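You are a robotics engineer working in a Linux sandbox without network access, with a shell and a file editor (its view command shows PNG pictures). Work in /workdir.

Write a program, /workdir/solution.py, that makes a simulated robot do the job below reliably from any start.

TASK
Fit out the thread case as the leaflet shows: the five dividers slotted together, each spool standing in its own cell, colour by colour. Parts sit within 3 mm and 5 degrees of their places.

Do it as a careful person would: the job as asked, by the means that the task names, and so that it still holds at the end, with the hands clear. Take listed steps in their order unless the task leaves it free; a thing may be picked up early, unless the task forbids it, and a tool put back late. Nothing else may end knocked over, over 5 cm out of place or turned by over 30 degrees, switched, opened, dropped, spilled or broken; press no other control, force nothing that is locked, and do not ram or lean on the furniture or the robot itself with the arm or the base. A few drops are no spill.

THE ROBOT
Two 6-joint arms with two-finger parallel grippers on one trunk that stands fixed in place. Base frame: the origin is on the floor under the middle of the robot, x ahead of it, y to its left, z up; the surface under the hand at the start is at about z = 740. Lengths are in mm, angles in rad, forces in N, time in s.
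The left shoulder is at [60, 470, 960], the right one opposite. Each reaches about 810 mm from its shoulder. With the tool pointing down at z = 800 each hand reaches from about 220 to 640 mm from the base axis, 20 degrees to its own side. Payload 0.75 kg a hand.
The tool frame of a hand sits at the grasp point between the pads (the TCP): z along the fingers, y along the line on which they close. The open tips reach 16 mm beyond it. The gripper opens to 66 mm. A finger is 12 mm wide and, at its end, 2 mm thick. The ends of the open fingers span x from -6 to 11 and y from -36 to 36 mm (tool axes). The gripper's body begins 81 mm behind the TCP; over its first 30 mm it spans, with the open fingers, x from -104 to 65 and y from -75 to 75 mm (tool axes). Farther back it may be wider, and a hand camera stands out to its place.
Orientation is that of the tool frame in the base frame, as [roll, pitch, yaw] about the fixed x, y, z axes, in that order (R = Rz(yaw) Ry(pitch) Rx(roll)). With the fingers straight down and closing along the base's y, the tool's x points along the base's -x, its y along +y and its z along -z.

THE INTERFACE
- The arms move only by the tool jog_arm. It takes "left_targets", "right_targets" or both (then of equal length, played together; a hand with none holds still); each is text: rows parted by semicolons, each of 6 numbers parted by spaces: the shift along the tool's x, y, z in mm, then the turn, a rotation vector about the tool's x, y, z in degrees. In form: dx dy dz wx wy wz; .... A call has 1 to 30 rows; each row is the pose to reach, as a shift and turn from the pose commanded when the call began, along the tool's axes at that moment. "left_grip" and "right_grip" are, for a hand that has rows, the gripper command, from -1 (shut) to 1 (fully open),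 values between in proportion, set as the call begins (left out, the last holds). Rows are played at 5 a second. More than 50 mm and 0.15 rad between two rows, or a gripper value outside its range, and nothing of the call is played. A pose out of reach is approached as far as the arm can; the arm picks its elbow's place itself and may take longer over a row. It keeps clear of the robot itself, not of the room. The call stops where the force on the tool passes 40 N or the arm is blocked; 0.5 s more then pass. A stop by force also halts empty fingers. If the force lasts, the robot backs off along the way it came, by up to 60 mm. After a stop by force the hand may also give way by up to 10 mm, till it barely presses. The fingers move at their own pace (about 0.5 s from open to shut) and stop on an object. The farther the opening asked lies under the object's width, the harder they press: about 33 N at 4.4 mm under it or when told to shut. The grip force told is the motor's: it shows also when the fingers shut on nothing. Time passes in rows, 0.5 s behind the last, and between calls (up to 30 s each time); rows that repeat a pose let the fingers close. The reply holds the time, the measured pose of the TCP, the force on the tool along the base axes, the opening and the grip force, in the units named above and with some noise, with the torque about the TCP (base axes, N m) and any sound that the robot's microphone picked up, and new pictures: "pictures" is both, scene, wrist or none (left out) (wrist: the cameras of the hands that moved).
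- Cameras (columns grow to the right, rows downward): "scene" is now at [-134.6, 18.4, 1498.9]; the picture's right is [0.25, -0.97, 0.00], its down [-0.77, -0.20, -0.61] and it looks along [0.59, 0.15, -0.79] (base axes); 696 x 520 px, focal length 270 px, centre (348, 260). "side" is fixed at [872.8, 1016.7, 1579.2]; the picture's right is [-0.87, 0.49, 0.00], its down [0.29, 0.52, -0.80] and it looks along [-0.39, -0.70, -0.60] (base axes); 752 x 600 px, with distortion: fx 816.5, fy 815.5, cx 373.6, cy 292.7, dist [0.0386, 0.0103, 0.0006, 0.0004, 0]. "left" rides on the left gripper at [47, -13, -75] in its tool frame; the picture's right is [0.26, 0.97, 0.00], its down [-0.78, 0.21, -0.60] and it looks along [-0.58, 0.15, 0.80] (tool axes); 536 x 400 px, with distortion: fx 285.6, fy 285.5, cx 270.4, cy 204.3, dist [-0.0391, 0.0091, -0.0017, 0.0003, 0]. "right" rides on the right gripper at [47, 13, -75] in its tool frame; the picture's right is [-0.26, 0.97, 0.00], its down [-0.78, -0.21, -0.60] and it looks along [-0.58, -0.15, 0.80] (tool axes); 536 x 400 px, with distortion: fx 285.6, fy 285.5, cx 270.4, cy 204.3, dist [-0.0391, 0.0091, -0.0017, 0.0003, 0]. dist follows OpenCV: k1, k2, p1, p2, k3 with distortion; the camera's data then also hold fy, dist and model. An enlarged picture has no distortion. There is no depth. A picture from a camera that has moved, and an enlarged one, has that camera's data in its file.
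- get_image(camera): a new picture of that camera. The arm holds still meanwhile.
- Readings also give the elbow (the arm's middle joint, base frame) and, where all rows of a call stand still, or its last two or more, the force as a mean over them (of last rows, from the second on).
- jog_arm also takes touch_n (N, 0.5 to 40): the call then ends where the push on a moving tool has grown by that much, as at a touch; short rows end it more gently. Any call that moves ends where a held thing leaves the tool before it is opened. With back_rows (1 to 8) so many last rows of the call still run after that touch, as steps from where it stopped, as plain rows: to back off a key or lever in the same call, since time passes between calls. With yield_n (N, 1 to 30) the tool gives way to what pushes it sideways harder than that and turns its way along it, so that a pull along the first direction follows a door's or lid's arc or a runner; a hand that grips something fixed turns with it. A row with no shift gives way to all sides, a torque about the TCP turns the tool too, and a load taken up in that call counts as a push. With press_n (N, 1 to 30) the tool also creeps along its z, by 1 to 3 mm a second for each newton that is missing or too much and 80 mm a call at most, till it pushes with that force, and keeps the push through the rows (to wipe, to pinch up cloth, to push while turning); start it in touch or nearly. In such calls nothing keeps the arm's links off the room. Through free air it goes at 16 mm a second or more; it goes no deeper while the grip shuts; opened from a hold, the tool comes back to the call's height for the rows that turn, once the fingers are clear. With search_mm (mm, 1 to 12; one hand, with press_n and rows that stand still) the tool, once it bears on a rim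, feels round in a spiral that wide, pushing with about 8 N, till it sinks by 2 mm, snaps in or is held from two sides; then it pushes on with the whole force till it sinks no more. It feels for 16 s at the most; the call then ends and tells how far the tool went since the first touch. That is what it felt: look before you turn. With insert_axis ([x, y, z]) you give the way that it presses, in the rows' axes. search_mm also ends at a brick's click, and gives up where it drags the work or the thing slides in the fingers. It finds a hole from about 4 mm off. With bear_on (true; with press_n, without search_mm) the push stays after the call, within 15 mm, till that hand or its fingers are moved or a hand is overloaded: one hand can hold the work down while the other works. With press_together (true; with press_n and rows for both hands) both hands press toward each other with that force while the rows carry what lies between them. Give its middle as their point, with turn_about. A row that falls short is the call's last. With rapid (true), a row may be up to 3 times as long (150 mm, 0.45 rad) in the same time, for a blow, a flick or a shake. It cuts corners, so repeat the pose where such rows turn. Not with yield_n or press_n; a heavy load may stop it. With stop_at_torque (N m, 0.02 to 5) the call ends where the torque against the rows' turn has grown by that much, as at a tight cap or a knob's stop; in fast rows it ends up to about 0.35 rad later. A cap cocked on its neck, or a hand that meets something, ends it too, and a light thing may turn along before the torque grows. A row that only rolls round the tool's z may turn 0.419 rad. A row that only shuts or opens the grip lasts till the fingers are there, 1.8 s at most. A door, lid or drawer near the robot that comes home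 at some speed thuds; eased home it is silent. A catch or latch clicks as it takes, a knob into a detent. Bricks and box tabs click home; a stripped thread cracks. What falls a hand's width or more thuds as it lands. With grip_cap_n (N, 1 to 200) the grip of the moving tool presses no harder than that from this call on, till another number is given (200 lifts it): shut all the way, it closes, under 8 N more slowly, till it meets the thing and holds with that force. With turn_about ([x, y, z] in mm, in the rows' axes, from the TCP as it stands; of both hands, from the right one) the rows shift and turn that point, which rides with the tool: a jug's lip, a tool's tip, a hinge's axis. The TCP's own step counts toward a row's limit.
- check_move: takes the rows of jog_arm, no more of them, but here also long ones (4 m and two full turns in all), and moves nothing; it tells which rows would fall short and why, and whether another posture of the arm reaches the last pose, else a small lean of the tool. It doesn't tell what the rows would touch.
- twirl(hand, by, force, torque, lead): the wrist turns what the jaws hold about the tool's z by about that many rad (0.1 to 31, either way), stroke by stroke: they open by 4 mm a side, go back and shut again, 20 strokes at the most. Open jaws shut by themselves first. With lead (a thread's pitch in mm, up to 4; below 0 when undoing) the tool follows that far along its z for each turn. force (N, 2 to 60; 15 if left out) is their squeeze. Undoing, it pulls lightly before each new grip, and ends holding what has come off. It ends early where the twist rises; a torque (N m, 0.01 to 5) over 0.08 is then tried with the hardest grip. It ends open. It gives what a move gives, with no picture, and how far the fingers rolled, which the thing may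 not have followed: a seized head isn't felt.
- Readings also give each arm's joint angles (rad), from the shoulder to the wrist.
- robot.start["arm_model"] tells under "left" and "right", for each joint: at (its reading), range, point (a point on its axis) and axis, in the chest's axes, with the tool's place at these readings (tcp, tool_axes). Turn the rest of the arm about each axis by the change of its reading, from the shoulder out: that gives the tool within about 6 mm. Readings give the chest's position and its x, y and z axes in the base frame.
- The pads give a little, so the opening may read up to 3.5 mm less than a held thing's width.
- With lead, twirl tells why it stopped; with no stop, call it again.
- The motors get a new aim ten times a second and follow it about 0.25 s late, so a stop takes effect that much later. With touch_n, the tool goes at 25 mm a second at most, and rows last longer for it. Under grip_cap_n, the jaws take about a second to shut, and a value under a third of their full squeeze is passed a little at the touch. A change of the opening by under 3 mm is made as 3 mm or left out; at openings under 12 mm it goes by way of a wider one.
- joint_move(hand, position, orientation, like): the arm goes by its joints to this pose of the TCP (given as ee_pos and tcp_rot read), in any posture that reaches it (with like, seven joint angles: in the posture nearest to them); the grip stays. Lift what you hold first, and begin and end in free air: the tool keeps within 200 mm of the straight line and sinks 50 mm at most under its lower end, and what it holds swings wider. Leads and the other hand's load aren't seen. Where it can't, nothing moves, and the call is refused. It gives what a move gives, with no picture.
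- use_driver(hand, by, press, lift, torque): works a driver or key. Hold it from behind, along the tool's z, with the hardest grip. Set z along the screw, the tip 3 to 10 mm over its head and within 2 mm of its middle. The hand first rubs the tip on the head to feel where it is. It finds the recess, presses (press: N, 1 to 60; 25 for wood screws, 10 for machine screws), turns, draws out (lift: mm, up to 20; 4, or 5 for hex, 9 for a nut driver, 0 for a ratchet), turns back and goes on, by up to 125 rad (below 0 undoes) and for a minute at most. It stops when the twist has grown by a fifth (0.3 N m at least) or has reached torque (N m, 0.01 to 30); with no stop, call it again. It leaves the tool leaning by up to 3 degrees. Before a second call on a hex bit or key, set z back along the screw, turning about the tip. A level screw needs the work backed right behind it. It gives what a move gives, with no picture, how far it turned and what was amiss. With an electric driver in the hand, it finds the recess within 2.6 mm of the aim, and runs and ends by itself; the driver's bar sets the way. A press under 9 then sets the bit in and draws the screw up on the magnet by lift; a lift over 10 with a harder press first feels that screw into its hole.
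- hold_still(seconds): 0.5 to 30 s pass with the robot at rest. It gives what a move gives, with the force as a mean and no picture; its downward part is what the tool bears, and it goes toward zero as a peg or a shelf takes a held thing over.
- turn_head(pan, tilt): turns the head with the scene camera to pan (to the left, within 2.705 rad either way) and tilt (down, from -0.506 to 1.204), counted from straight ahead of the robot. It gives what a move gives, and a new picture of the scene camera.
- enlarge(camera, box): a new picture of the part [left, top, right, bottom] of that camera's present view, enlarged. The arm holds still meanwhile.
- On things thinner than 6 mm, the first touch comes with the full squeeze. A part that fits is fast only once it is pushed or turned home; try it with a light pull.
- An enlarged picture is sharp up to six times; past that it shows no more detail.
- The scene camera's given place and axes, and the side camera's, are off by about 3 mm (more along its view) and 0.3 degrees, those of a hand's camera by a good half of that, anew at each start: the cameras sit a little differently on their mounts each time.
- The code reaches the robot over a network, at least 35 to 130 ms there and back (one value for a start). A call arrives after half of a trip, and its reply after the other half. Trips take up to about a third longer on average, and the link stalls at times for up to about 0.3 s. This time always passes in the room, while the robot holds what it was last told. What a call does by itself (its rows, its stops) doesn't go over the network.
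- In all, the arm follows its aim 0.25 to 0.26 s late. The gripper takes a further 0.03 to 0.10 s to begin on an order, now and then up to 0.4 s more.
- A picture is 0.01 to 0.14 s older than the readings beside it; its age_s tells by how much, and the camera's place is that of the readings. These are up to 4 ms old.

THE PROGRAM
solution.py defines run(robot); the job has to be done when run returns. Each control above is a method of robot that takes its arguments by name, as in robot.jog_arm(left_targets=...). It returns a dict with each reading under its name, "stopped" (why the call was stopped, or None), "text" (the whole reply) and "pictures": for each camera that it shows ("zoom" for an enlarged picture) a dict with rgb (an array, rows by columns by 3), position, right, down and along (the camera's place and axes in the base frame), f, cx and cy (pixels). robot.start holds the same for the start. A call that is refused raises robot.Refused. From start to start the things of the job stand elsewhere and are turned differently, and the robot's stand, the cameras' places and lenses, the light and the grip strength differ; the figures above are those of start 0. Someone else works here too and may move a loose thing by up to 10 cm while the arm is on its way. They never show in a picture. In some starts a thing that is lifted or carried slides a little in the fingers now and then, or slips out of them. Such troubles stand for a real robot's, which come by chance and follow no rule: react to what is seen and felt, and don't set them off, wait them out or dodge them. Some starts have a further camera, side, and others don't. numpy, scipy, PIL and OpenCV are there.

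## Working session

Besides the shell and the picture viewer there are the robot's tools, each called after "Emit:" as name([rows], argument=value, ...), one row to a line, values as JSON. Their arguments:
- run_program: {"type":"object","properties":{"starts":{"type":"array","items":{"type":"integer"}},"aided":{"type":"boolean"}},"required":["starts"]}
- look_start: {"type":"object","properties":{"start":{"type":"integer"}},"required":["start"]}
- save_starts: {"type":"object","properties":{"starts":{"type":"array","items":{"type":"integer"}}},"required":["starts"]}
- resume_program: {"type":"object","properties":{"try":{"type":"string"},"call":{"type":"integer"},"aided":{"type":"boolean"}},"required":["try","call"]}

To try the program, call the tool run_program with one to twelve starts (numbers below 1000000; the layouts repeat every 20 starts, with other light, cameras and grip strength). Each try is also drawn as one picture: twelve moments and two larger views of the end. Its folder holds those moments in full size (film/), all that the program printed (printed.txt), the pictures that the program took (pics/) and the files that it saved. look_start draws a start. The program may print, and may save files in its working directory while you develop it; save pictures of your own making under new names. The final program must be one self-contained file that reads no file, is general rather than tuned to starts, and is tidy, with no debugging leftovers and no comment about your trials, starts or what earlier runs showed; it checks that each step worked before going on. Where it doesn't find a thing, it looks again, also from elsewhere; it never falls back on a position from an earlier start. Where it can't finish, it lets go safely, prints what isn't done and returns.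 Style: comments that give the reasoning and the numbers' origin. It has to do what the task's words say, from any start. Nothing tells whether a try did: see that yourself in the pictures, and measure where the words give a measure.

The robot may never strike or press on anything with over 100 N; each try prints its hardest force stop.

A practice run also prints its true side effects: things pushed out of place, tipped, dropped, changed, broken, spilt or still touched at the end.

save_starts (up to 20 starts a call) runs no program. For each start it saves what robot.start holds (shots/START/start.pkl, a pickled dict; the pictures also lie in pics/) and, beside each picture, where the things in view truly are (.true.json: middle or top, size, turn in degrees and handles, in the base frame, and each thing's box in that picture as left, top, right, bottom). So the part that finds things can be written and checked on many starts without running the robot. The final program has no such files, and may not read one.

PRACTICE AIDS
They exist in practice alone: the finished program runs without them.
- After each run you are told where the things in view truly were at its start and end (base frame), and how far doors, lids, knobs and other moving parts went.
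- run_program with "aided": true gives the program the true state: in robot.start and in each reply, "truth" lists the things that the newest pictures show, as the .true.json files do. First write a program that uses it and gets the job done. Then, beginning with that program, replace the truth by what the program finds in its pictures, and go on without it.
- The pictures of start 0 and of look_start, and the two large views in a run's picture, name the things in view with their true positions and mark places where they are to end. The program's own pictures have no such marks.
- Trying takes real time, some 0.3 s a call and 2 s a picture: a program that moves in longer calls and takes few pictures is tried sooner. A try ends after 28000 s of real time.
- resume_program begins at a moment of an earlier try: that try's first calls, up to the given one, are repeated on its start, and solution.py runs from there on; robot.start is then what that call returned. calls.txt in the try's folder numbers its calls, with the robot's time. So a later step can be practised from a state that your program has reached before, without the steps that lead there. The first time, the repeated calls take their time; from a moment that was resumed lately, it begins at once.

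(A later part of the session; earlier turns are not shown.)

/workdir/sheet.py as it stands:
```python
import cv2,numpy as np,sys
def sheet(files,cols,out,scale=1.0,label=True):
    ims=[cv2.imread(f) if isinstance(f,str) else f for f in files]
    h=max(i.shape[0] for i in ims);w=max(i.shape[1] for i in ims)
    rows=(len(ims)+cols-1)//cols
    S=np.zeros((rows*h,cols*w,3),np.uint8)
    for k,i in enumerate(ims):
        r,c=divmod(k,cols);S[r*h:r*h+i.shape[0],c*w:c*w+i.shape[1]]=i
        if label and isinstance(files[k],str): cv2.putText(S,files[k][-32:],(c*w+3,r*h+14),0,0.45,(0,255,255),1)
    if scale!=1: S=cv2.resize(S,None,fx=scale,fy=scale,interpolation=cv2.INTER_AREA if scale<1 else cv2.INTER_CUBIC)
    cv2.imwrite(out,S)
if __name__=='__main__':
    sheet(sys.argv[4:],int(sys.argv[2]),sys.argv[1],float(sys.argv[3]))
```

View /workdir/v/side_a.png

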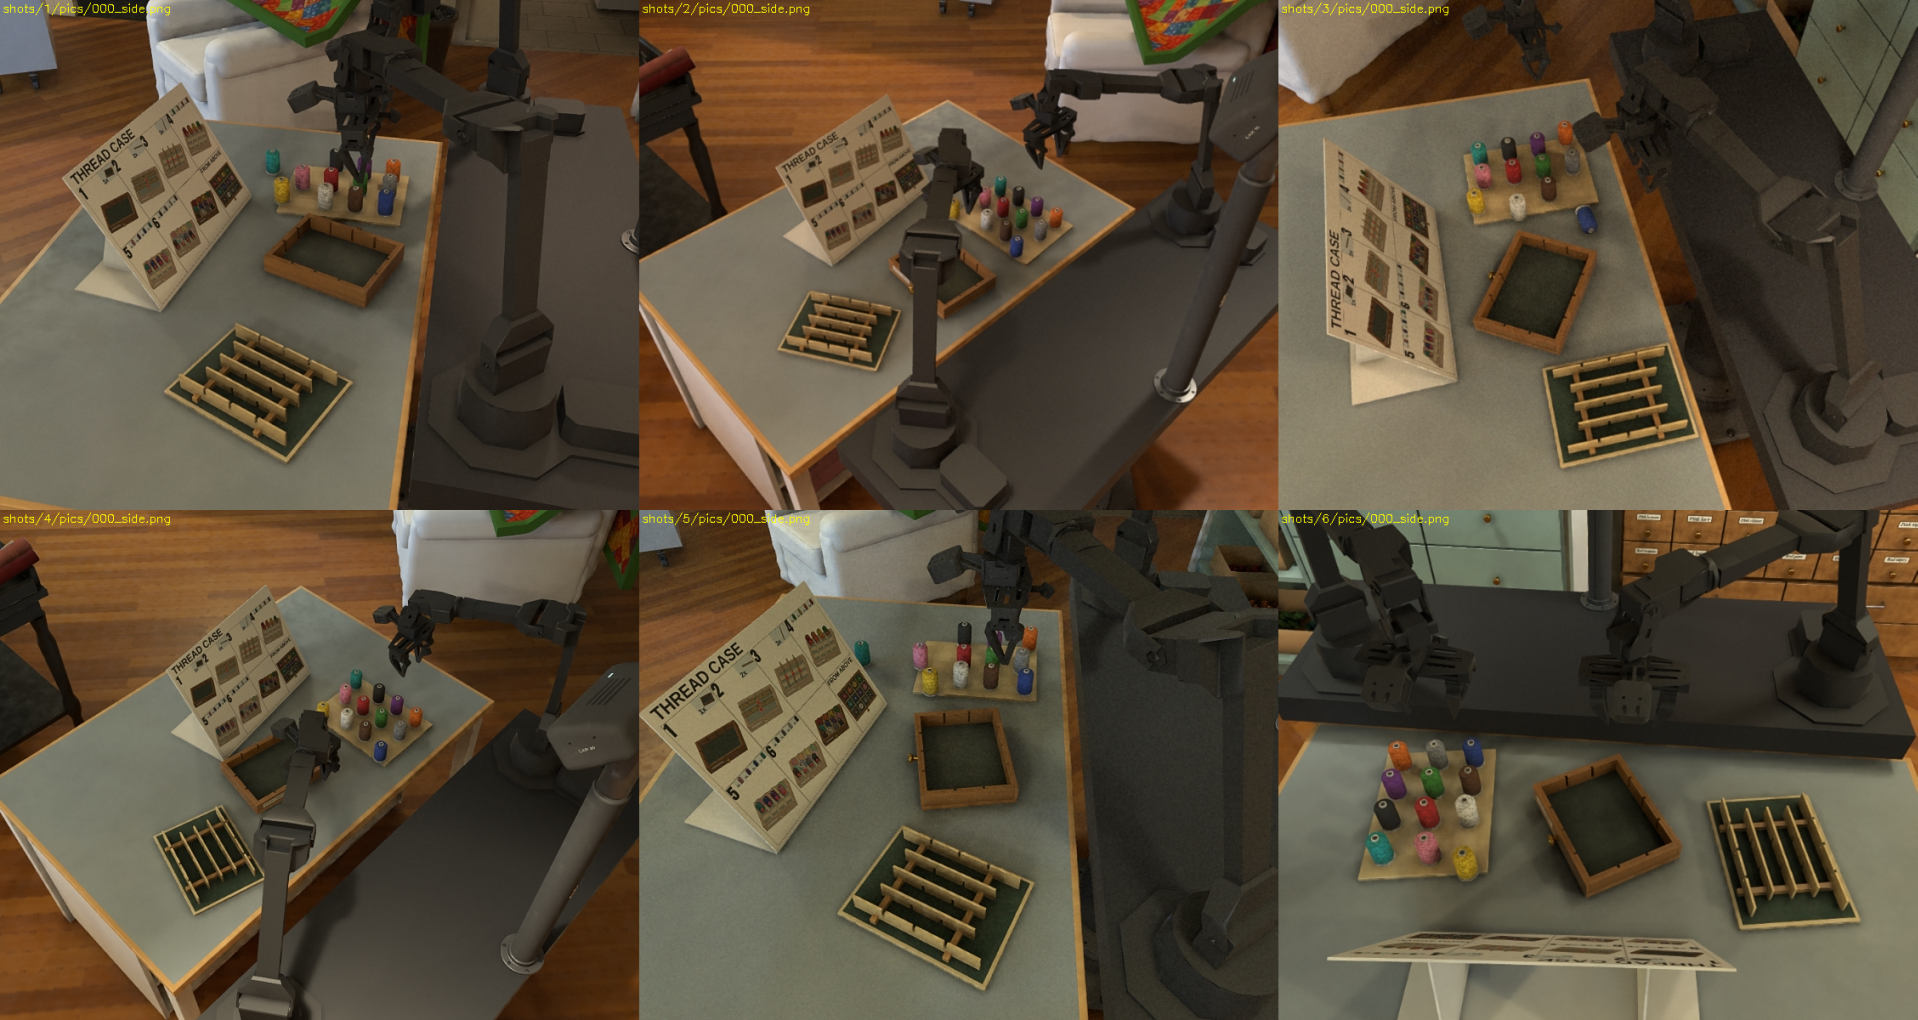

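View /workdir/v/scene_a.png

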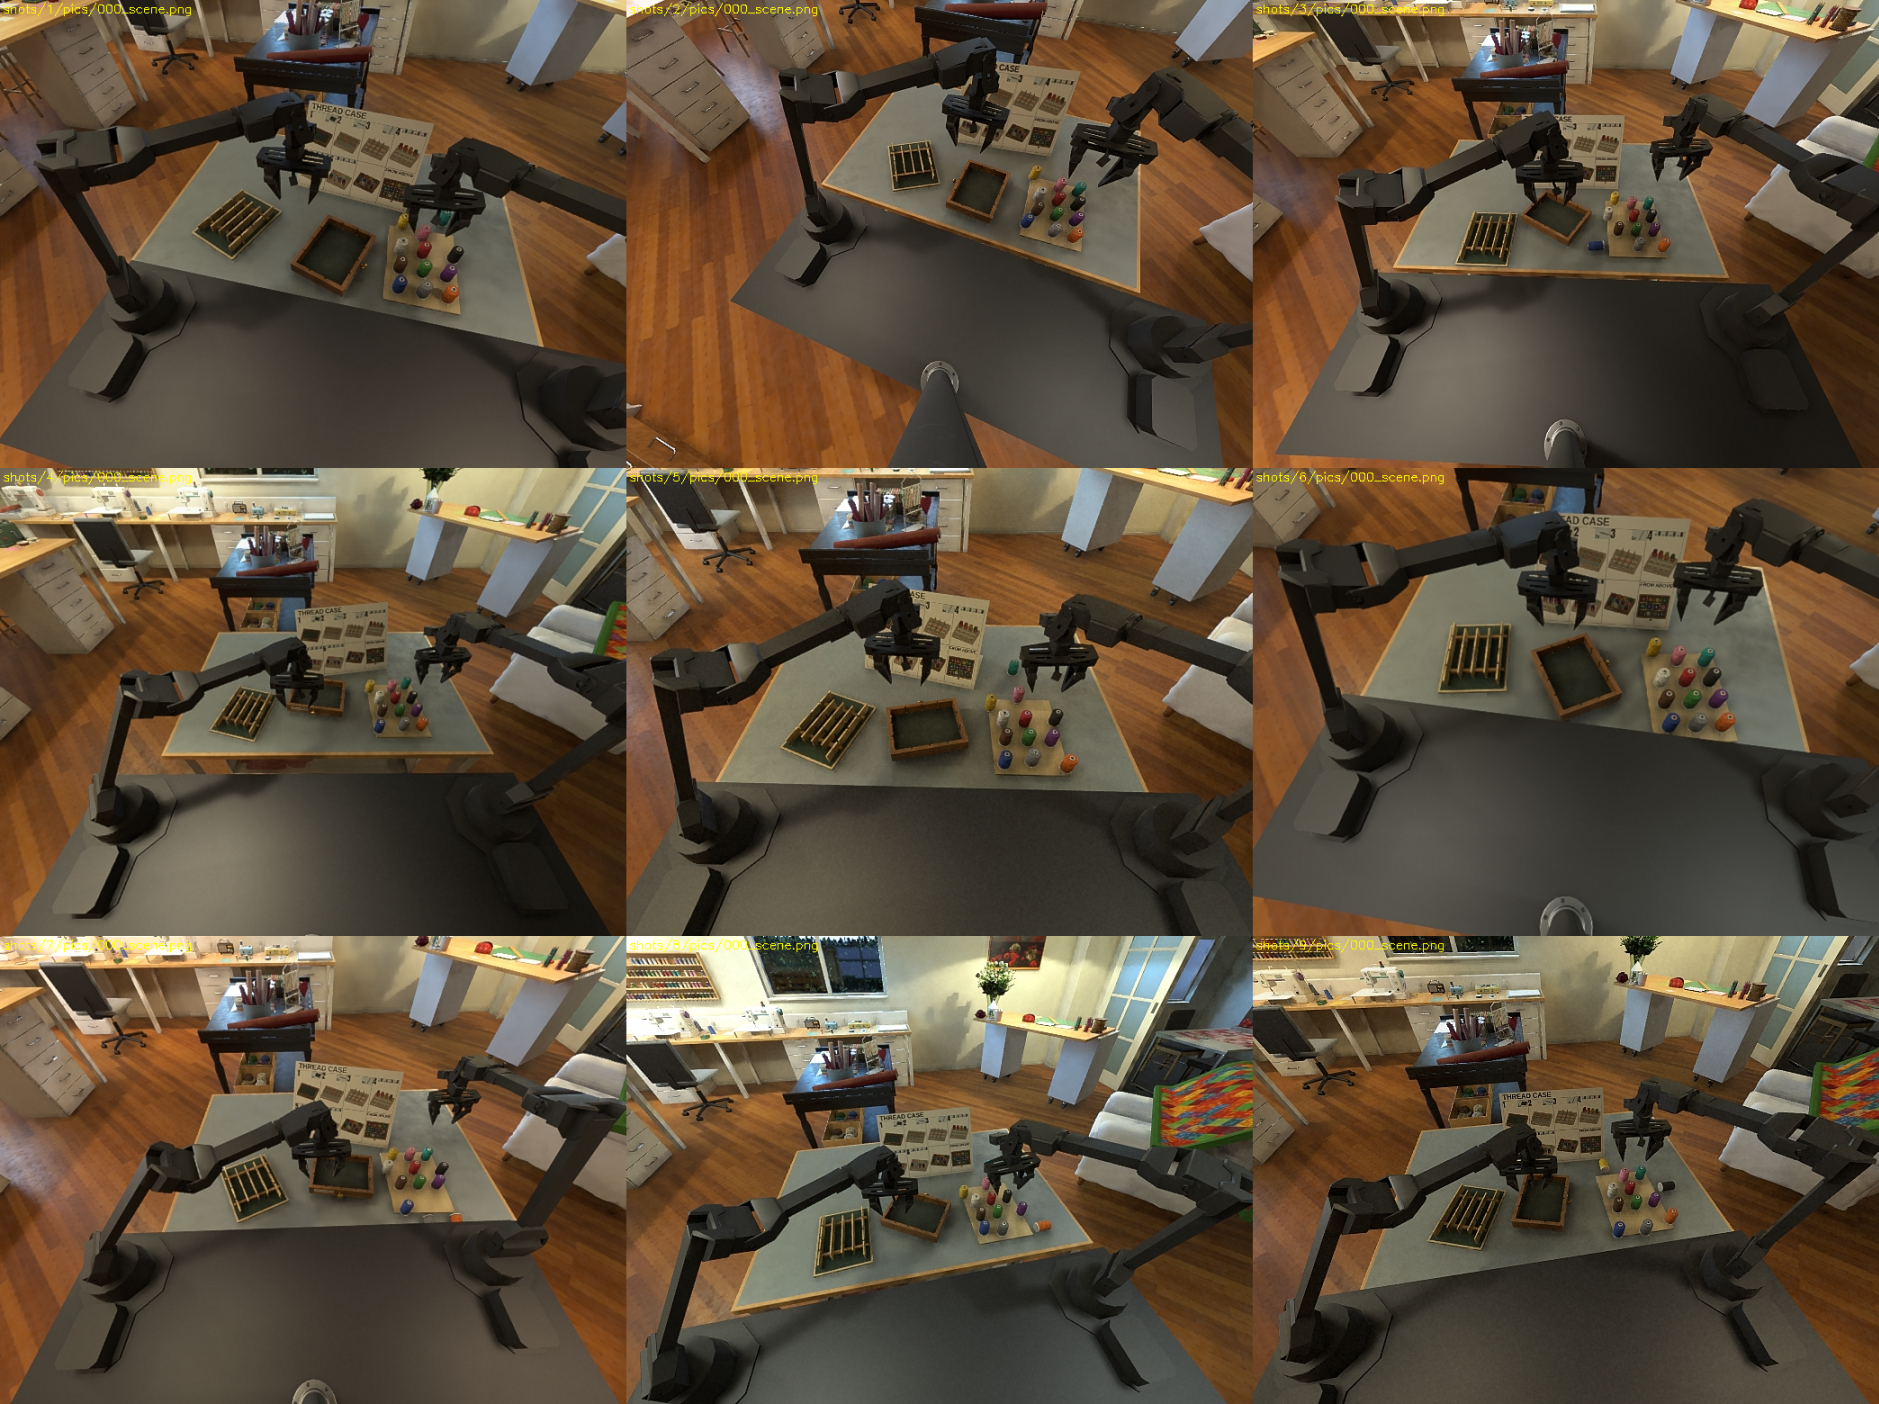

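```bash
cd /workdir; cat > solution.py <<'E'
import numpy as np, pickle, time, os
from scipy.spatial.transform import Rotation as Rot
def proj(p,X):
    d=np.asarray(X,float)-p['position']
    z=d@p['along']
    return np.array([p['cx']+p['f']*(d@p['right'])/z,p['cy']+p['f']*(d@p['down'])/z])
def run(robot):
    s=robot.start
    print(os.getcwd(), os.cpu_count())
    print([k for k in s]); print(s['truth'])
    print([a for a in dir(robot) if not a.startswith('_')])
    r=robot.joint_move(hand='left',position=[250,560,1050],orientation=[np.pi,0,np.pi]); print(r['text'])
    r=robot.joint_move(hand='right',position=[250,-600,1050],orientation=[np.pi,0,np.pi]); print(r['text'])
    r=robot.turn_head(pan=0,tilt=0.85); print(r['text'])
    p=r['pictures']['scene']
    print(r['truth'])
    T=r['truth'] if isinstance(r['truth'],list) else r['truth']['things']
    case=[t for t in T if t['name']=='thread case'][0]
    div=np.mean([t['centre'] for t in T if 'divider' in t['name']],0)
    sp=np.mean([t['centre'] for t in T if 'spool' in t['name']],0)
    def zoom(X,w):
        c=proj(p,X); k=w*p['f']/np.linalg.norm(np.array(X)-p['position'])
        r=robot.enlarge(camera='scene',box=[int(c[0]-k),int(c[1]-k*.75),int(c[0]+k),int(c[1]+k*.75)])
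        print(r['text'],{k:(v if k!='rgb' else v.shape) for k,v in r['pictures']['zoom'].items()}); print(r.get('truth'))
    zoom(case['centre'],170); zoom(div,170); zoom(sp,230)
    c=np.array(case['centre'])
    zoom([c[0]+330,c[1]-50,860],300)
    for dy in (-160,60):
        for dx,dz in ((280,810),(350,930)):
            zoom([c[0]+dx,c[1]+dy,dz],150)
E
```

```text
(no output)
```

Emit:
run_program(starts=[0,1], aided=true)

```text
start 0: the program ran to its end; ended at 6 s after 11 calls; force stops 0; side effects: none; picture: runs/002_start0/film.png
truly, at the start (base frame, mm): thread case middle [420.0, 64.0, 761.0], turned 37.0 degrees; long divider middle [400.0, 438.0, 763.0], turned 13.0 degrees; long divider middle [432.0, 298.0, 763.0], turned 13.0 degrees; short divider middle [408.0, 403.0, 763.0], turned 13.0 degrees; short divider middle [416.0, 368.0, 763.0], turned 13.0 degrees; short divider middle [424.0, 333.0, 763.0], turned 13.0 degrees; cotton spool middle [434.0, -250.0, 778.0], turned -90.0 degrees; cotton spool middle [277.0, -333.0, 778.0], turned 31.0 degrees; cotton spool middle [532.0, -163.0, 778.0], turned -9.0 degrees; cotton spool middle [366.0, -250.0, 778.0], turned -90.0 degrees; cotton spool middle [502.0, -318.0, 778.0], turned -90.0 degrees; cotton spool middle [213.0, -159.0, 757.0], turned 89.0 degrees; cotton spool middle [366.0, -318.0, 778.0], turned -90.0 degrees; cotton spool middle [502.0, -250.0, 778.0], turned -90.0 degrees; cotton spool middle [366.0, -182.0, 778.0], turned -90.0 degrees; cotton spool middle [434.0, -182.0, 778.0], turned -90.0 degrees
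truly, at the end (base frame, mm): thread case middle [420.0, 64.0, 761.0], turned 37.0 degrees; long divider middle [400.0, 438.0, 763.0], turned 13.0 degrees; long divider middle [432.0, 298.0, 763.0], turned 13.0 degrees; short divider middle [408.0, 403.0, 763.0], turned 13.0 degrees; short divider middle [416.0, 368.0, 763.0], turned 13.0 degrees; short divider middle [424.0, 333.0, 763.0], turned 13.0 degrees; cotton spool middle [434.0, -250.0, 778.0], turned -90.0 degrees; cotton spool middle [277.0, -333.0, 778.0], turned 31.0 degrees; cotton spool middle [532.0, -163.0, 778.0], turned -9.0 degrees; cotton spool middle [366.0, -250.0, 778.0], turned -90.0 degrees; cotton spool middle [502.0, -318.0, 778.0], turned -90.0 degrees; cotton spool middle [213.0, -159.0, 757.0], turned 89.0 degrees; cotton spool middle [366.0, -318.0, 778.0], turned -90.0 degrees; cotton spool middle [502.0, -250.0, 778.0], turned -90.0 degrees; cotton spool middle [366.0, -182.0, 778.0], turned -90.0 degrees; cotton spool middle [434.0, -182.0, 778.0], turned -90.0 degrees
, 'down': array([-7.523e-01, -2.000e-04, -6.588e-01]), 'along': array([ 6.588e-01,  2.000e-04, -7.523e-01]), 'f': 2465.3, 'cx': 649.1, 'cy': 985.3, 'age_s': 0.023, 'rgb': (520, 696, 3)}
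[{'name': 'thread case', 'centre': [420.0, 64.0, 761.0], 'size': [228.0, 194.0, 42.0], 'yaw': 37.0, 'tilt': 0, 'foot_top_z': [740.0, 782.0], 'handles': [[477.0, -10.0, 764.0]]}, {'name': 'long divider', 'centre': [400.0, 438.0, 763.0], 'size': [213.0, 4.0, 30.0], 'yaw': 13.0, 'tilt': 0, 'foot_top_z': [748.0, 778.0]}, {'name': 'long divider', 'centre': [432.0, 298.0, 763.0], 'size': [213.0, 4.0, 30.0], 'yaw': 13.0, 'tilt': 0, 'foot_top_z': [748.0, 778.0]}, {'name': 'short divider', 'centre': [408.0, 403.0, 763.0], 'size': [161.0, 4.0, 30.0], 'yaw': 13.0, 'tilt': 0, 'foot_top_z': [748.0, 778.0]}, {'name': 'short divider', 'centre': [416.0, 368.0, 763.0], 'size': [161.0, 4.0, 30.0], 'yaw': 13.0, 'tilt': 0, 'foot_top_z': [748.0, 778.0]}, {'name': 'short divider', 'centre': [424.0, 333.0, 763.0], 'size': [161.0, 4.0, 30.0], 'yaw': 13.0, 'tilt': 0, 'foot_top_z': [748.0, 778.0]}, {'name': 'cotton spool', 'centre': [434.0, -250.0, 778.0], 'size': [36.0, 36.0, 60.0], 'yaw': -90.0, 'tilt': 0, 'foot_top_z': [748.0, 808.0]}, {'name': 'cotton spool', 'centre': [277.0, -333.0, 778.0], 'size': [36.0, 36.0, 60.0], 'yaw': 31.0, 'tilt': 0, 'foot_top_z': [748.0, 808.0]}, {'name': 'cotton spool', 'centre': [532.0, -163.0, 778.0], 'size': [36.0, 36.0, 60.0], 'yaw': -9.0, 'tilt': 0, 'foot_top_z': [748.0, 808.0]}, {'name': 'cotton spool', 'centre': [366.0, -250.0, 778.0], 'size': [36.0, 36.0, 60.0], 'yaw': -90.0, 'tilt': 0, 'foot_top_z': [748.0, 808.0]}, {'name': 'cotton spool', 'centre': [502.0, -318.0, 778.0], 'size': [36.0, 36.0, 60.0], 'yaw': -90.0, 'tilt': 0, 'foot_top_z': [748.0, 808.0]}, {'name': 'cotton spool', 'centre': [213.0, -159.0, 757.0], 'size': [36.0, 36.0, 60.0], 'yaw': 89.0, 'tilt': 91, 'foot_top_z': [732.0, 782.0]}, {'name': 'cotton spool', 'centre': [366.0, -318.0, 778.0],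 'size': [36.0, 36.0, 60.0], 'yaw': -90.0, 'tilt': 0, 'foot_top_z': [748.0, 808.0]}, {'name': 'cotton spool', 'centre': [502.0, -250.0, 778.0], 'size': [36.0, 36.0, 60.0], 'yaw': -90.0, 'tilt': 0, 'foot_top_z': [748.0, 808.0]}, {'name': 'cotton spool', 'centre': [366.0, -182.0, 778.0], 'size': [36.0, 36.0, 60.0], 'yaw': -90.0, 'tilt': 0, 'foot_top_z': [748.0, 808.0]}, {'name': 'cotton spool', 'centre': [434.0, -182.0, 778.0], 'size': [36.0, 36.0, 60.0], 'yaw': -90.0, 'tilt': 0, 'foot_top_z': [748.0, 808.0]}]

start 1: the program ran to its end; ended at 7 s after 11 calls; force stops 0; side effects: none; picture: runs/002_start1/film.png
truly, at the start (base frame, mm): thread case middle [373.0, 58.0, 761.0], turned -18.0 degrees; long divider middle [466.0, 481.0, 763.0], turned -22.0 degrees; long divider middle [412.0, 348.0, 763.0], turned -22.0 degrees; short divider middle [453.0, 448.0, 763.0], turned -22.0 degrees; short divider middle [439.0, 415.0, 763.0], turned -22.0 degrees; short divider middle [426.0, 381.0, 763.0], turned -22.0 degrees; cotton spool middle [434.0, -200.0, 778.0], turned -90.0 degrees; cotton spool middle [298.0, -268.0, 778.0], turned -90.0 degrees; cotton spool middle [536.0, -136.0, 778.0], turned -115.0 degrees; cotton spool middle [366.0, -200.0, 778.0], turned -90.0 degrees; cotton spool middle [592.0, -270.0, 770.0], turned -63.0 degrees; cotton spool middle [298.0, -132.0, 778.0], turned -90.0 degrees; cotton spool middle [366.0, -268.0, 778.0], turned -90.0 degrees; cotton spool middle [502.0, -200.0, 778.0], turned -90.0 degrees; cotton spool middle [366.0, -132.0, 778.0], turned -90.0 degrees; cotton spool middle [434.0, -132.0, 778.0], turned -90.0 degrees
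truly, at the end (base frame, mm): thread case middle [373.0, 58.0, 761.0], turned -18.0 degrees; long divider middle [466.0, 481.0, 763.0], turned -22.0 degrees; long divider middle [412.0, 348.0, 763.0], turned -22.0 degrees; short divider middle [453.0, 448.0, 763.0], turned -22.0 degrees; short divider middle [439.0, 415.0, 763.0], turned -22.0 degrees; short divider middle [426.0, 381.0, 763.0], turned -22.0 degrees; cotton spool middle [434.0, -200.0, 778.0], turned -90.0 degrees; cotton spool middle [298.0, -268.0, 778.0], turned -90.0 degrees; cotton spool middle [536.0, -136.0, 778.0], turned -115.0 degrees; cotton spool middle [366.0, -200.0, 778.0], turned -90.0 degrees; cotton spool middle [592.0, -270.0, 770.0], turned -63.0 degrees; cotton spool middle [298.0, -132.0, 778.0], turned -90.0 degrees; cotton spool middle [366.0, -268.0, 778.0], turned -90.0 degrees; cotton spool middle [502.0, -200.0, 778.0], turned -90.0 degrees; cotton spool middle [366.0, -132.0, 778.0], turned -90.0 degrees; cotton spool middle [434.0, -132.0, 778.0], turned -90.0 degrees
 array([-7.523e-01, -1.000e-04, -6.588e-01]), 'along': array([ 6.588e-01,  1.000e-04, -7.523e-01]), 'f': 2371.9, 'cx': 634.0, 'cy': 891.4, 'age_s': 0.043, 'rgb': (520, 696, 3)}
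[{'name': 'thread case', 'centre': [373.0, 58.0, 761.0], 'size': [228.0, 194.0, 42.0], 'yaw': -18.0, 'tilt': 0, 'foot_top_z': [740.0, 782.0], 'handles': [[344.0, -31.0, 764.0]]}, {'name': 'long divider', 'centre': [466.0, 481.0, 763.0], 'size': [213.0, 4.0, 30.0], 'yaw': -22.0, 'tilt': 0, 'foot_top_z': [748.0, 778.0]}, {'name': 'long divider', 'centre': [412.0, 348.0, 763.0], 'size': [213.0, 4.0, 30.0], 'yaw': -22.0, 'tilt': 0, 'foot_top_z': [748.0, 778.0]}, {'name': 'short divider', 'centre': [453.0, 448.0, 763.0], 'size': [161.0, 4.0, 30.0], 'yaw': -22.0, 'tilt': 0, 'foot_top_z': [748.0, 778.0]}, {'name': 'short divider', 'centre': [439.0, 415.0, 763.0], 'size': [161.0, 4.0, 30.0], 'yaw': -22.0, 'tilt': 0, 'foot_top_z': [748.0, 778.0]}, {'name': 'short divider', 'centre': [426.0, 381.0, 763.0], 'size': [161.0, 4.0, 30.0], 'yaw': -22.0, 'tilt': 0, 'foot_top_z': [748.0, 778.0]}, {'name': 'cotton spool', 'centre': [434.0, -200.0, 778.0], 'size': [36.0, 36.0, 60.0], 'yaw': -90.0, 'tilt': 0, 'foot_top_z': [748.0, 808.0]}, {'name': 'cotton spool', 'centre': [298.0, -268.0, 778.0], 'size': [36.0, 36.0, 60.0], 'yaw': -90.0, 'tilt': 0, 'foot_top_z': [748.0, 808.0]}, {'name': 'cotton spool', 'centre': [536.0, -136.0, 778.0], 'size': [36.0, 36.0, 60.0], 'yaw': -115.0, 'tilt': 0, 'foot_top_z': [748.0, 808.0]}, {'name': 'cotton spool', 'centre': [366.0, -200.0, 778.0], 'size': [36.0, 36.0, 60.0], 'yaw': -90.0, 'tilt': 0, 'foot_top_z': [748.0, 808.0]}, {'name': 'cotton spool', 'centre': [592.0, -270.0, 770.0], 'size': [36.0, 36.0, 60.0], 'yaw': -63.0, 'tilt': 0, 'foot_top_z': [740.0, 800.0]}, {'name': 'cotton spool', 'centre': [298.0, -132.0, 778.0], 'size': [36.0, 36.0, 60.0], 'yaw': -90.0, 'tilt': 0, 'foot_top_z': [748.0, 808.0]}, {'name': 'cotton spool', 'centre': [366.0, -268.0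, 778.0], 'size': [36.0, 36.0, 60.0], 'yaw': -90.0, 'tilt': 0, 'foot_top_z': [748.0, 808.0]}, {'name': 'cotton spool', 'centre': [502.0, -200.0, 778.0], 'size': [36.0, 36.0, 60.0], 'yaw': -90.0, 'tilt': 0, 'foot_top_z': [748.0, 808.0]}, {'name': 'cotton spool', 'centre': [366.0, -132.0, 778.0], 'size': [36.0, 36.0, 60.0], 'yaw': -90.0, 'tilt': 0, 'foot_top_z': [748.0, 808.0]}, {'name': 'cotton spool', 'centre': [434.0, -132.0, 778.0], 'size': [36.0, 36.0, 60.0], 'yaw': -90.0, 'tilt': 0, 'foot_top_z': [748.0, 808.0]}]
```

```bash
cd /workdir; ls runs runs/002_start0 runs/002_start0/*/; cut -c1-400 runs/002_start0/printed.txt | head -70; cat runs/002_start0/calls.txt
```

```text
runs:
002_start0
002_start1

runs/002_start0:
calls.txt
film
film.png
pics
printed.txt
solution.py

runs/002_start0/film/:
00_0s.png
01_0s.png
02_0s.png
03_6s.png
04_6s.png
05_6s.png
06_6s.png
07_6s.png
08_6s.png
09_6s.png
10_6s.png
11_6s.png

runs/002_start0/pics/:
000_left.json
000_left.png
000_right.json
000_right.png
000_scene.json
000_scene.png
000_side.json
000_side.png
003_scene.json
003_scene.png
004_zoom.json
004_zoom.png
005_zoom.json
005_zoom.png
006_zoom.json
006_zoom.png
007_zoom.json
007_zoom.png
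008_zoom.json
008_zoom.png
009_zoom.json
009_zoom.png
010_zoom.json
010_zoom.png
011_zoom.json
011_zoom.png
/workdir/runs/002_start0 2
['stopped', 'text', 't', 'left_ee_pos', 'left_tcp_rot', 'left_wrist_force', 'left_torque', 'left_width', 'left_grip_force', 'left_joint angles', 'left_elbow', 'right_ee_pos', 'right_tcp_rot', 'right_wrist_force', 'right_torque', 'right_width', 'right_grip_force', 'right_joint angles', 'right_elbow', 'chest position', 'chest axes', 'head pan, tilt', 'truth', 'pictures', 'arm_model']
[{'name': 'thread case', 'centre': [420.0, 64.0, 761.0], 'size': [228.0, 194.0, 42.0], 'yaw': 37.0, 'tilt': 0, 'foot_top_z': [740.0, 782.0], 'handles': [[477.0, -10.0, 764.0]]}, {'name': 'long divider', 'centre': [400.0, 438.0, 763.0], 'size': [213.0, 4.0, 30.0], 'yaw': 13.0, 'tilt': 0, 'foot_top_z': [748.0, 778.0]}, {'name': 'long divider', 'centre': [432.0, 298.0, 763.0], 'size': [213.0, 4.0, 30
['Refused', 'start']
t: 2.3
left_ee_pos: [250.9, 559.2, 1047.1]
left_tcp_rot: [-3.136, -0.01, 3.14]
left_wrist_force: [1.4, 0.3, 0.6]
left_torque: [0.03, 0.04, 0.04]
left_width: 66.0
left_grip_force: 0.0
left_joint angles: [-0.436, -0.485, 0.0, 2.077, 0.0, 1.562, -0.438]
left_elbow: [-18.7, 433.2, 1253.1]
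right_ee_pos: [380.0, -171.7, 981.7]
right_tcp_rot: [-3.122, -0.019, -3.136]
right_wrist_force: [-0.6, -0.1, -0.5]
right_torque: [0.04, 0.0, 0.02]
right_width: 66.0
right_grip_force: 0.0
right_joint angles: [0.75, 0.304, 0.0, 1.424, 0.0, 1.44, 0.745]
right_elbow: [167.0, -370.0, 1228.0]
chest position: [0.1, -0.0, 960.0]
chest axes: [[1.0, 0.0, 0.0], [0.0, 1.0, 0.0], [0.0, 0.0, 1.0]]
head pan, tilt: [0.25, 0.915]
t: 4.6
left_ee_pos: [250.4, 559.3, 1046.8]
left_tcp_rot: [-3.136, -0.012, -3.141]
left_wrist_force: [1.0, -0.3, 0.3]
left_torque: [0.02, -0.01, 0.01]
left_width: 66.0
left_grip_force: 0.1
left_joint angles: [-0.438, -0.485, 0.0, 2.077, 0.0, 1.562, -0.44]
left_elbow: [-18.7, 433.2, 1253.1]
right_ee_pos: [251.8, -599.5, 1046.5]
right_tcp_rot: [3.138, -0.012, -3.137]
right_wrist_force: [1.7, 0.0, 1.1]
right_torque: [-0.04, -0.06, 0.0]
right_width: 66.0
right_grip_force: 0.0
right_joint angles: [-0.592, -0.412, 0.0, 2.025, -0.003, 1.543, -0.597]
right_elbow: [4.9, -433.1, 1259.2]
chest position: [0.1, -0.0, 960.0]
chest axes: [[1.0, -0.0001, 0.0], [0.0001, 1.0, 0.0], [0.0, 0.0, 1.0]]
head pan, tilt: [0.25, 0.915]
t: 5.8
left_ee_pos: [250.3, 559.3, 1046.8]
left_tcp_rot: [-3.136, -0.012, -3.141]
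left_wrist_force: [-0.3, -0.3, -0.1]
left_torque: [0.0, -0.02, 0.04]
left_width: 66.0
left_grip_force: 0.1
left_joint angles: [-0.44, -0.485, 0.0, 2.079, 0.0, 1.562, -0.44]
left_elbow: [-18.7, 433.2, 1253.1]
right_ee_pos: [251.6, -599.4, 1046.4]
right_tcp_rot: [3.137, -0.012, -3.137]
right_wrist_force: [1.7, -0.3, 0.3]
right_torque: [0.01, 0.0, -0.03]
right_width: 66.0
right_grip_force: 0.1
right_joint angles: [-0.592, -0.412, 0.0, 2.025, -0.003, 1.543, -0.597]
right_elbow: [4.9, -433.1, 1259.2]
chest position: [0.1, -0.0, 960.0]
chest axes: [[1.0, 0.0, 0.0], [0.0, 1.0, 0.0], [0.0, 0.0, 1.0]]
head pan, tilt: [0.0, 0.852]
[{'name': 'thread case', 'centre': [420.0, 64.0, 761.0], 'size': [228.0, 194.0, 42.0], 'yaw': 37.0, 'tilt': 0, 'foot_top_z': [740.0, 782.0], 'handles': [[477.0, -10.0, 764.0]]}, {'name': 'long divider', 'centre': [400.0, 438.0, 763.0], 'size': [213.0, 4.0, 30.0], 'yaw': 13.0, 'tilt': 0, 'foot_top_z': [748.0, 778.0]}, {'name': 'long divider', 'centre': [432.0, 298.0, 763.0], 'size': [213.0, 4.0, 30
7.03 times; it has an f, cx and cy of its own {'position': array([-128.9,    0. , 1503.8]), 'right': array([ 3.e-04, -1.e+00,  0.e+00]), 'down': array([-7.523e-01, -3.000e-04, -6.588e-01]), 'along': array([ 6.588e-01,  2.000e-04, -7.523e-01]), 'f': 1899.0, 'cx': 485.0, 'cy': 105.4, 'age_s': 0.051, 'rgb': (520, 696, 3)}
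[{'name': 'thread case', 'centre': [420.0, 64.0, 761.0], 'size': [228.0, 194.0, 42.0], 'yaw': 37.0, 'tilt': 0, 'foot_top_z': [740.0, 782.0], 'handles': [[477.0, -10.0, 764.0]]}, {'name': 'long divider', 'centre': [400.0, 438.0, 763.0], 'size': [213.0, 4.0, 30.0], 'yaw': 13.0, 'tilt': 0, 'foot_top_z': [748.0, 778.0]}, {'name': 'long divider', 'centre': [432.0, 298.0, 763.0], 'size': [213.0, 4.0, 30
7.54 times; it has an f, cx and cy of its own {'position': array([-128.9,    0. , 1503.8]), 'right': array([ 3.e-04, -1.e+00,  0.e+00]), 'down': array([-7.523e-01, -2.000e-04, -6.588e-01]), 'along': array([ 6.588e-01,  2.000e-04, -7.523e-01]), 'f': 2036.6, 'cx': 1169.4, 'cy': 90.4, 'age_s': 0.044, 'rgb': (520, 696, 3)}
[{'name': 'thread case', 'centre': [420.0, 64.0, 761.0], 'size': [228.0, 194.0, 42.0], 'yaw': 37.0, 'tilt': 0, 'foot_top_z': [740.0, 782.0], 'handles': [[477.0, -10.0, 764.0]]}, {'name': 'long divider', 'centre': [400.0, 438.0, 763.0], 'size': [213.0, 4.0, 30.0], 'yaw': 13.0, 'tilt': 0, 'foot_top_z': [748.0, 778.0]}, {'name': 'long divider', 'centre': [432.0, 298.0, 763.0], 'size': [213.0, 4.0, 30
5.19 times; it has an f, cx and cy of its own {'position': array([-128.9,    0. , 1503.8]), 'right': array([ 3.e-04, -1.e+00,  0.e+00]), 'down': array([-7.523e-01, -2.000e-04, -6.588e-01]), 'along': array([ 6.588e-01,  2.000e-04, -7.523e-01]), 'f': 1403.6, 'cx': -26.0, 'cy': 135.3, 'age_s': 0.024, 'rgb': (520, 696, 3)}
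1 2.3 s joint_move
2 4.6 s joint_move
3 5.8 s turn_head
4 5.9 s enlarge
5 5.9 s enlarge
6 6.0 s enlarge
7 6.1 s enlarge
8 6.1 s enlarge
9 6.2 s enlarge
10 6.3 s enlarge
11 6.3 s enlarge
```

View /workdir/runs/002_start0/film.png

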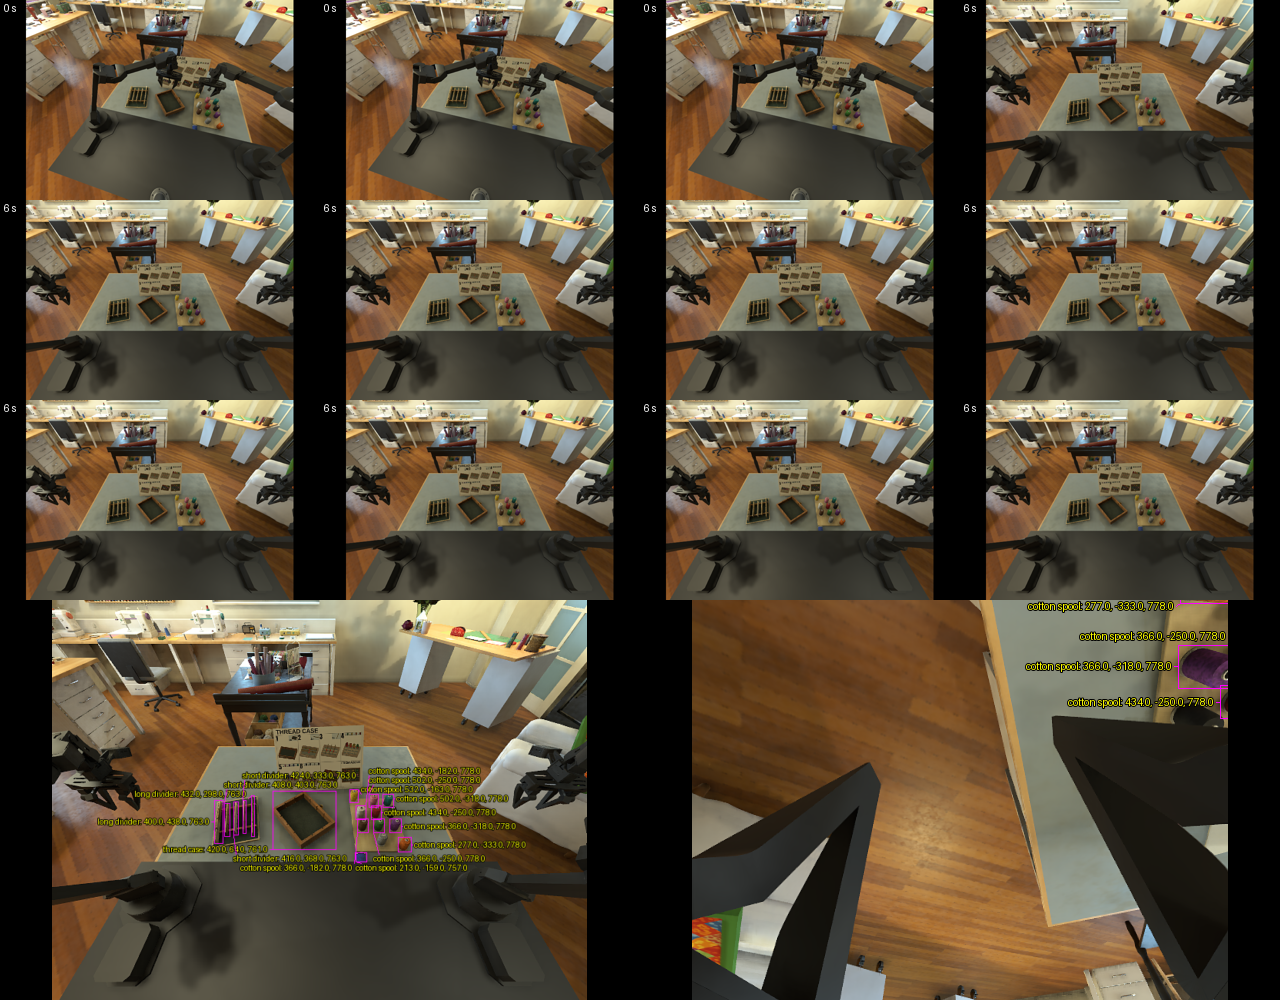

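```bash
cd /workdir; python3 sheet.py v/a.png 2 1.3 runs/002_start0/pics/00{4,5,6,7}_zoom.png;  python3 sheet.py v/b.png 2 1.3 runs/002_start1/pics/0{07,08,09,11}_zoom.png
```

```text
(no output)
```

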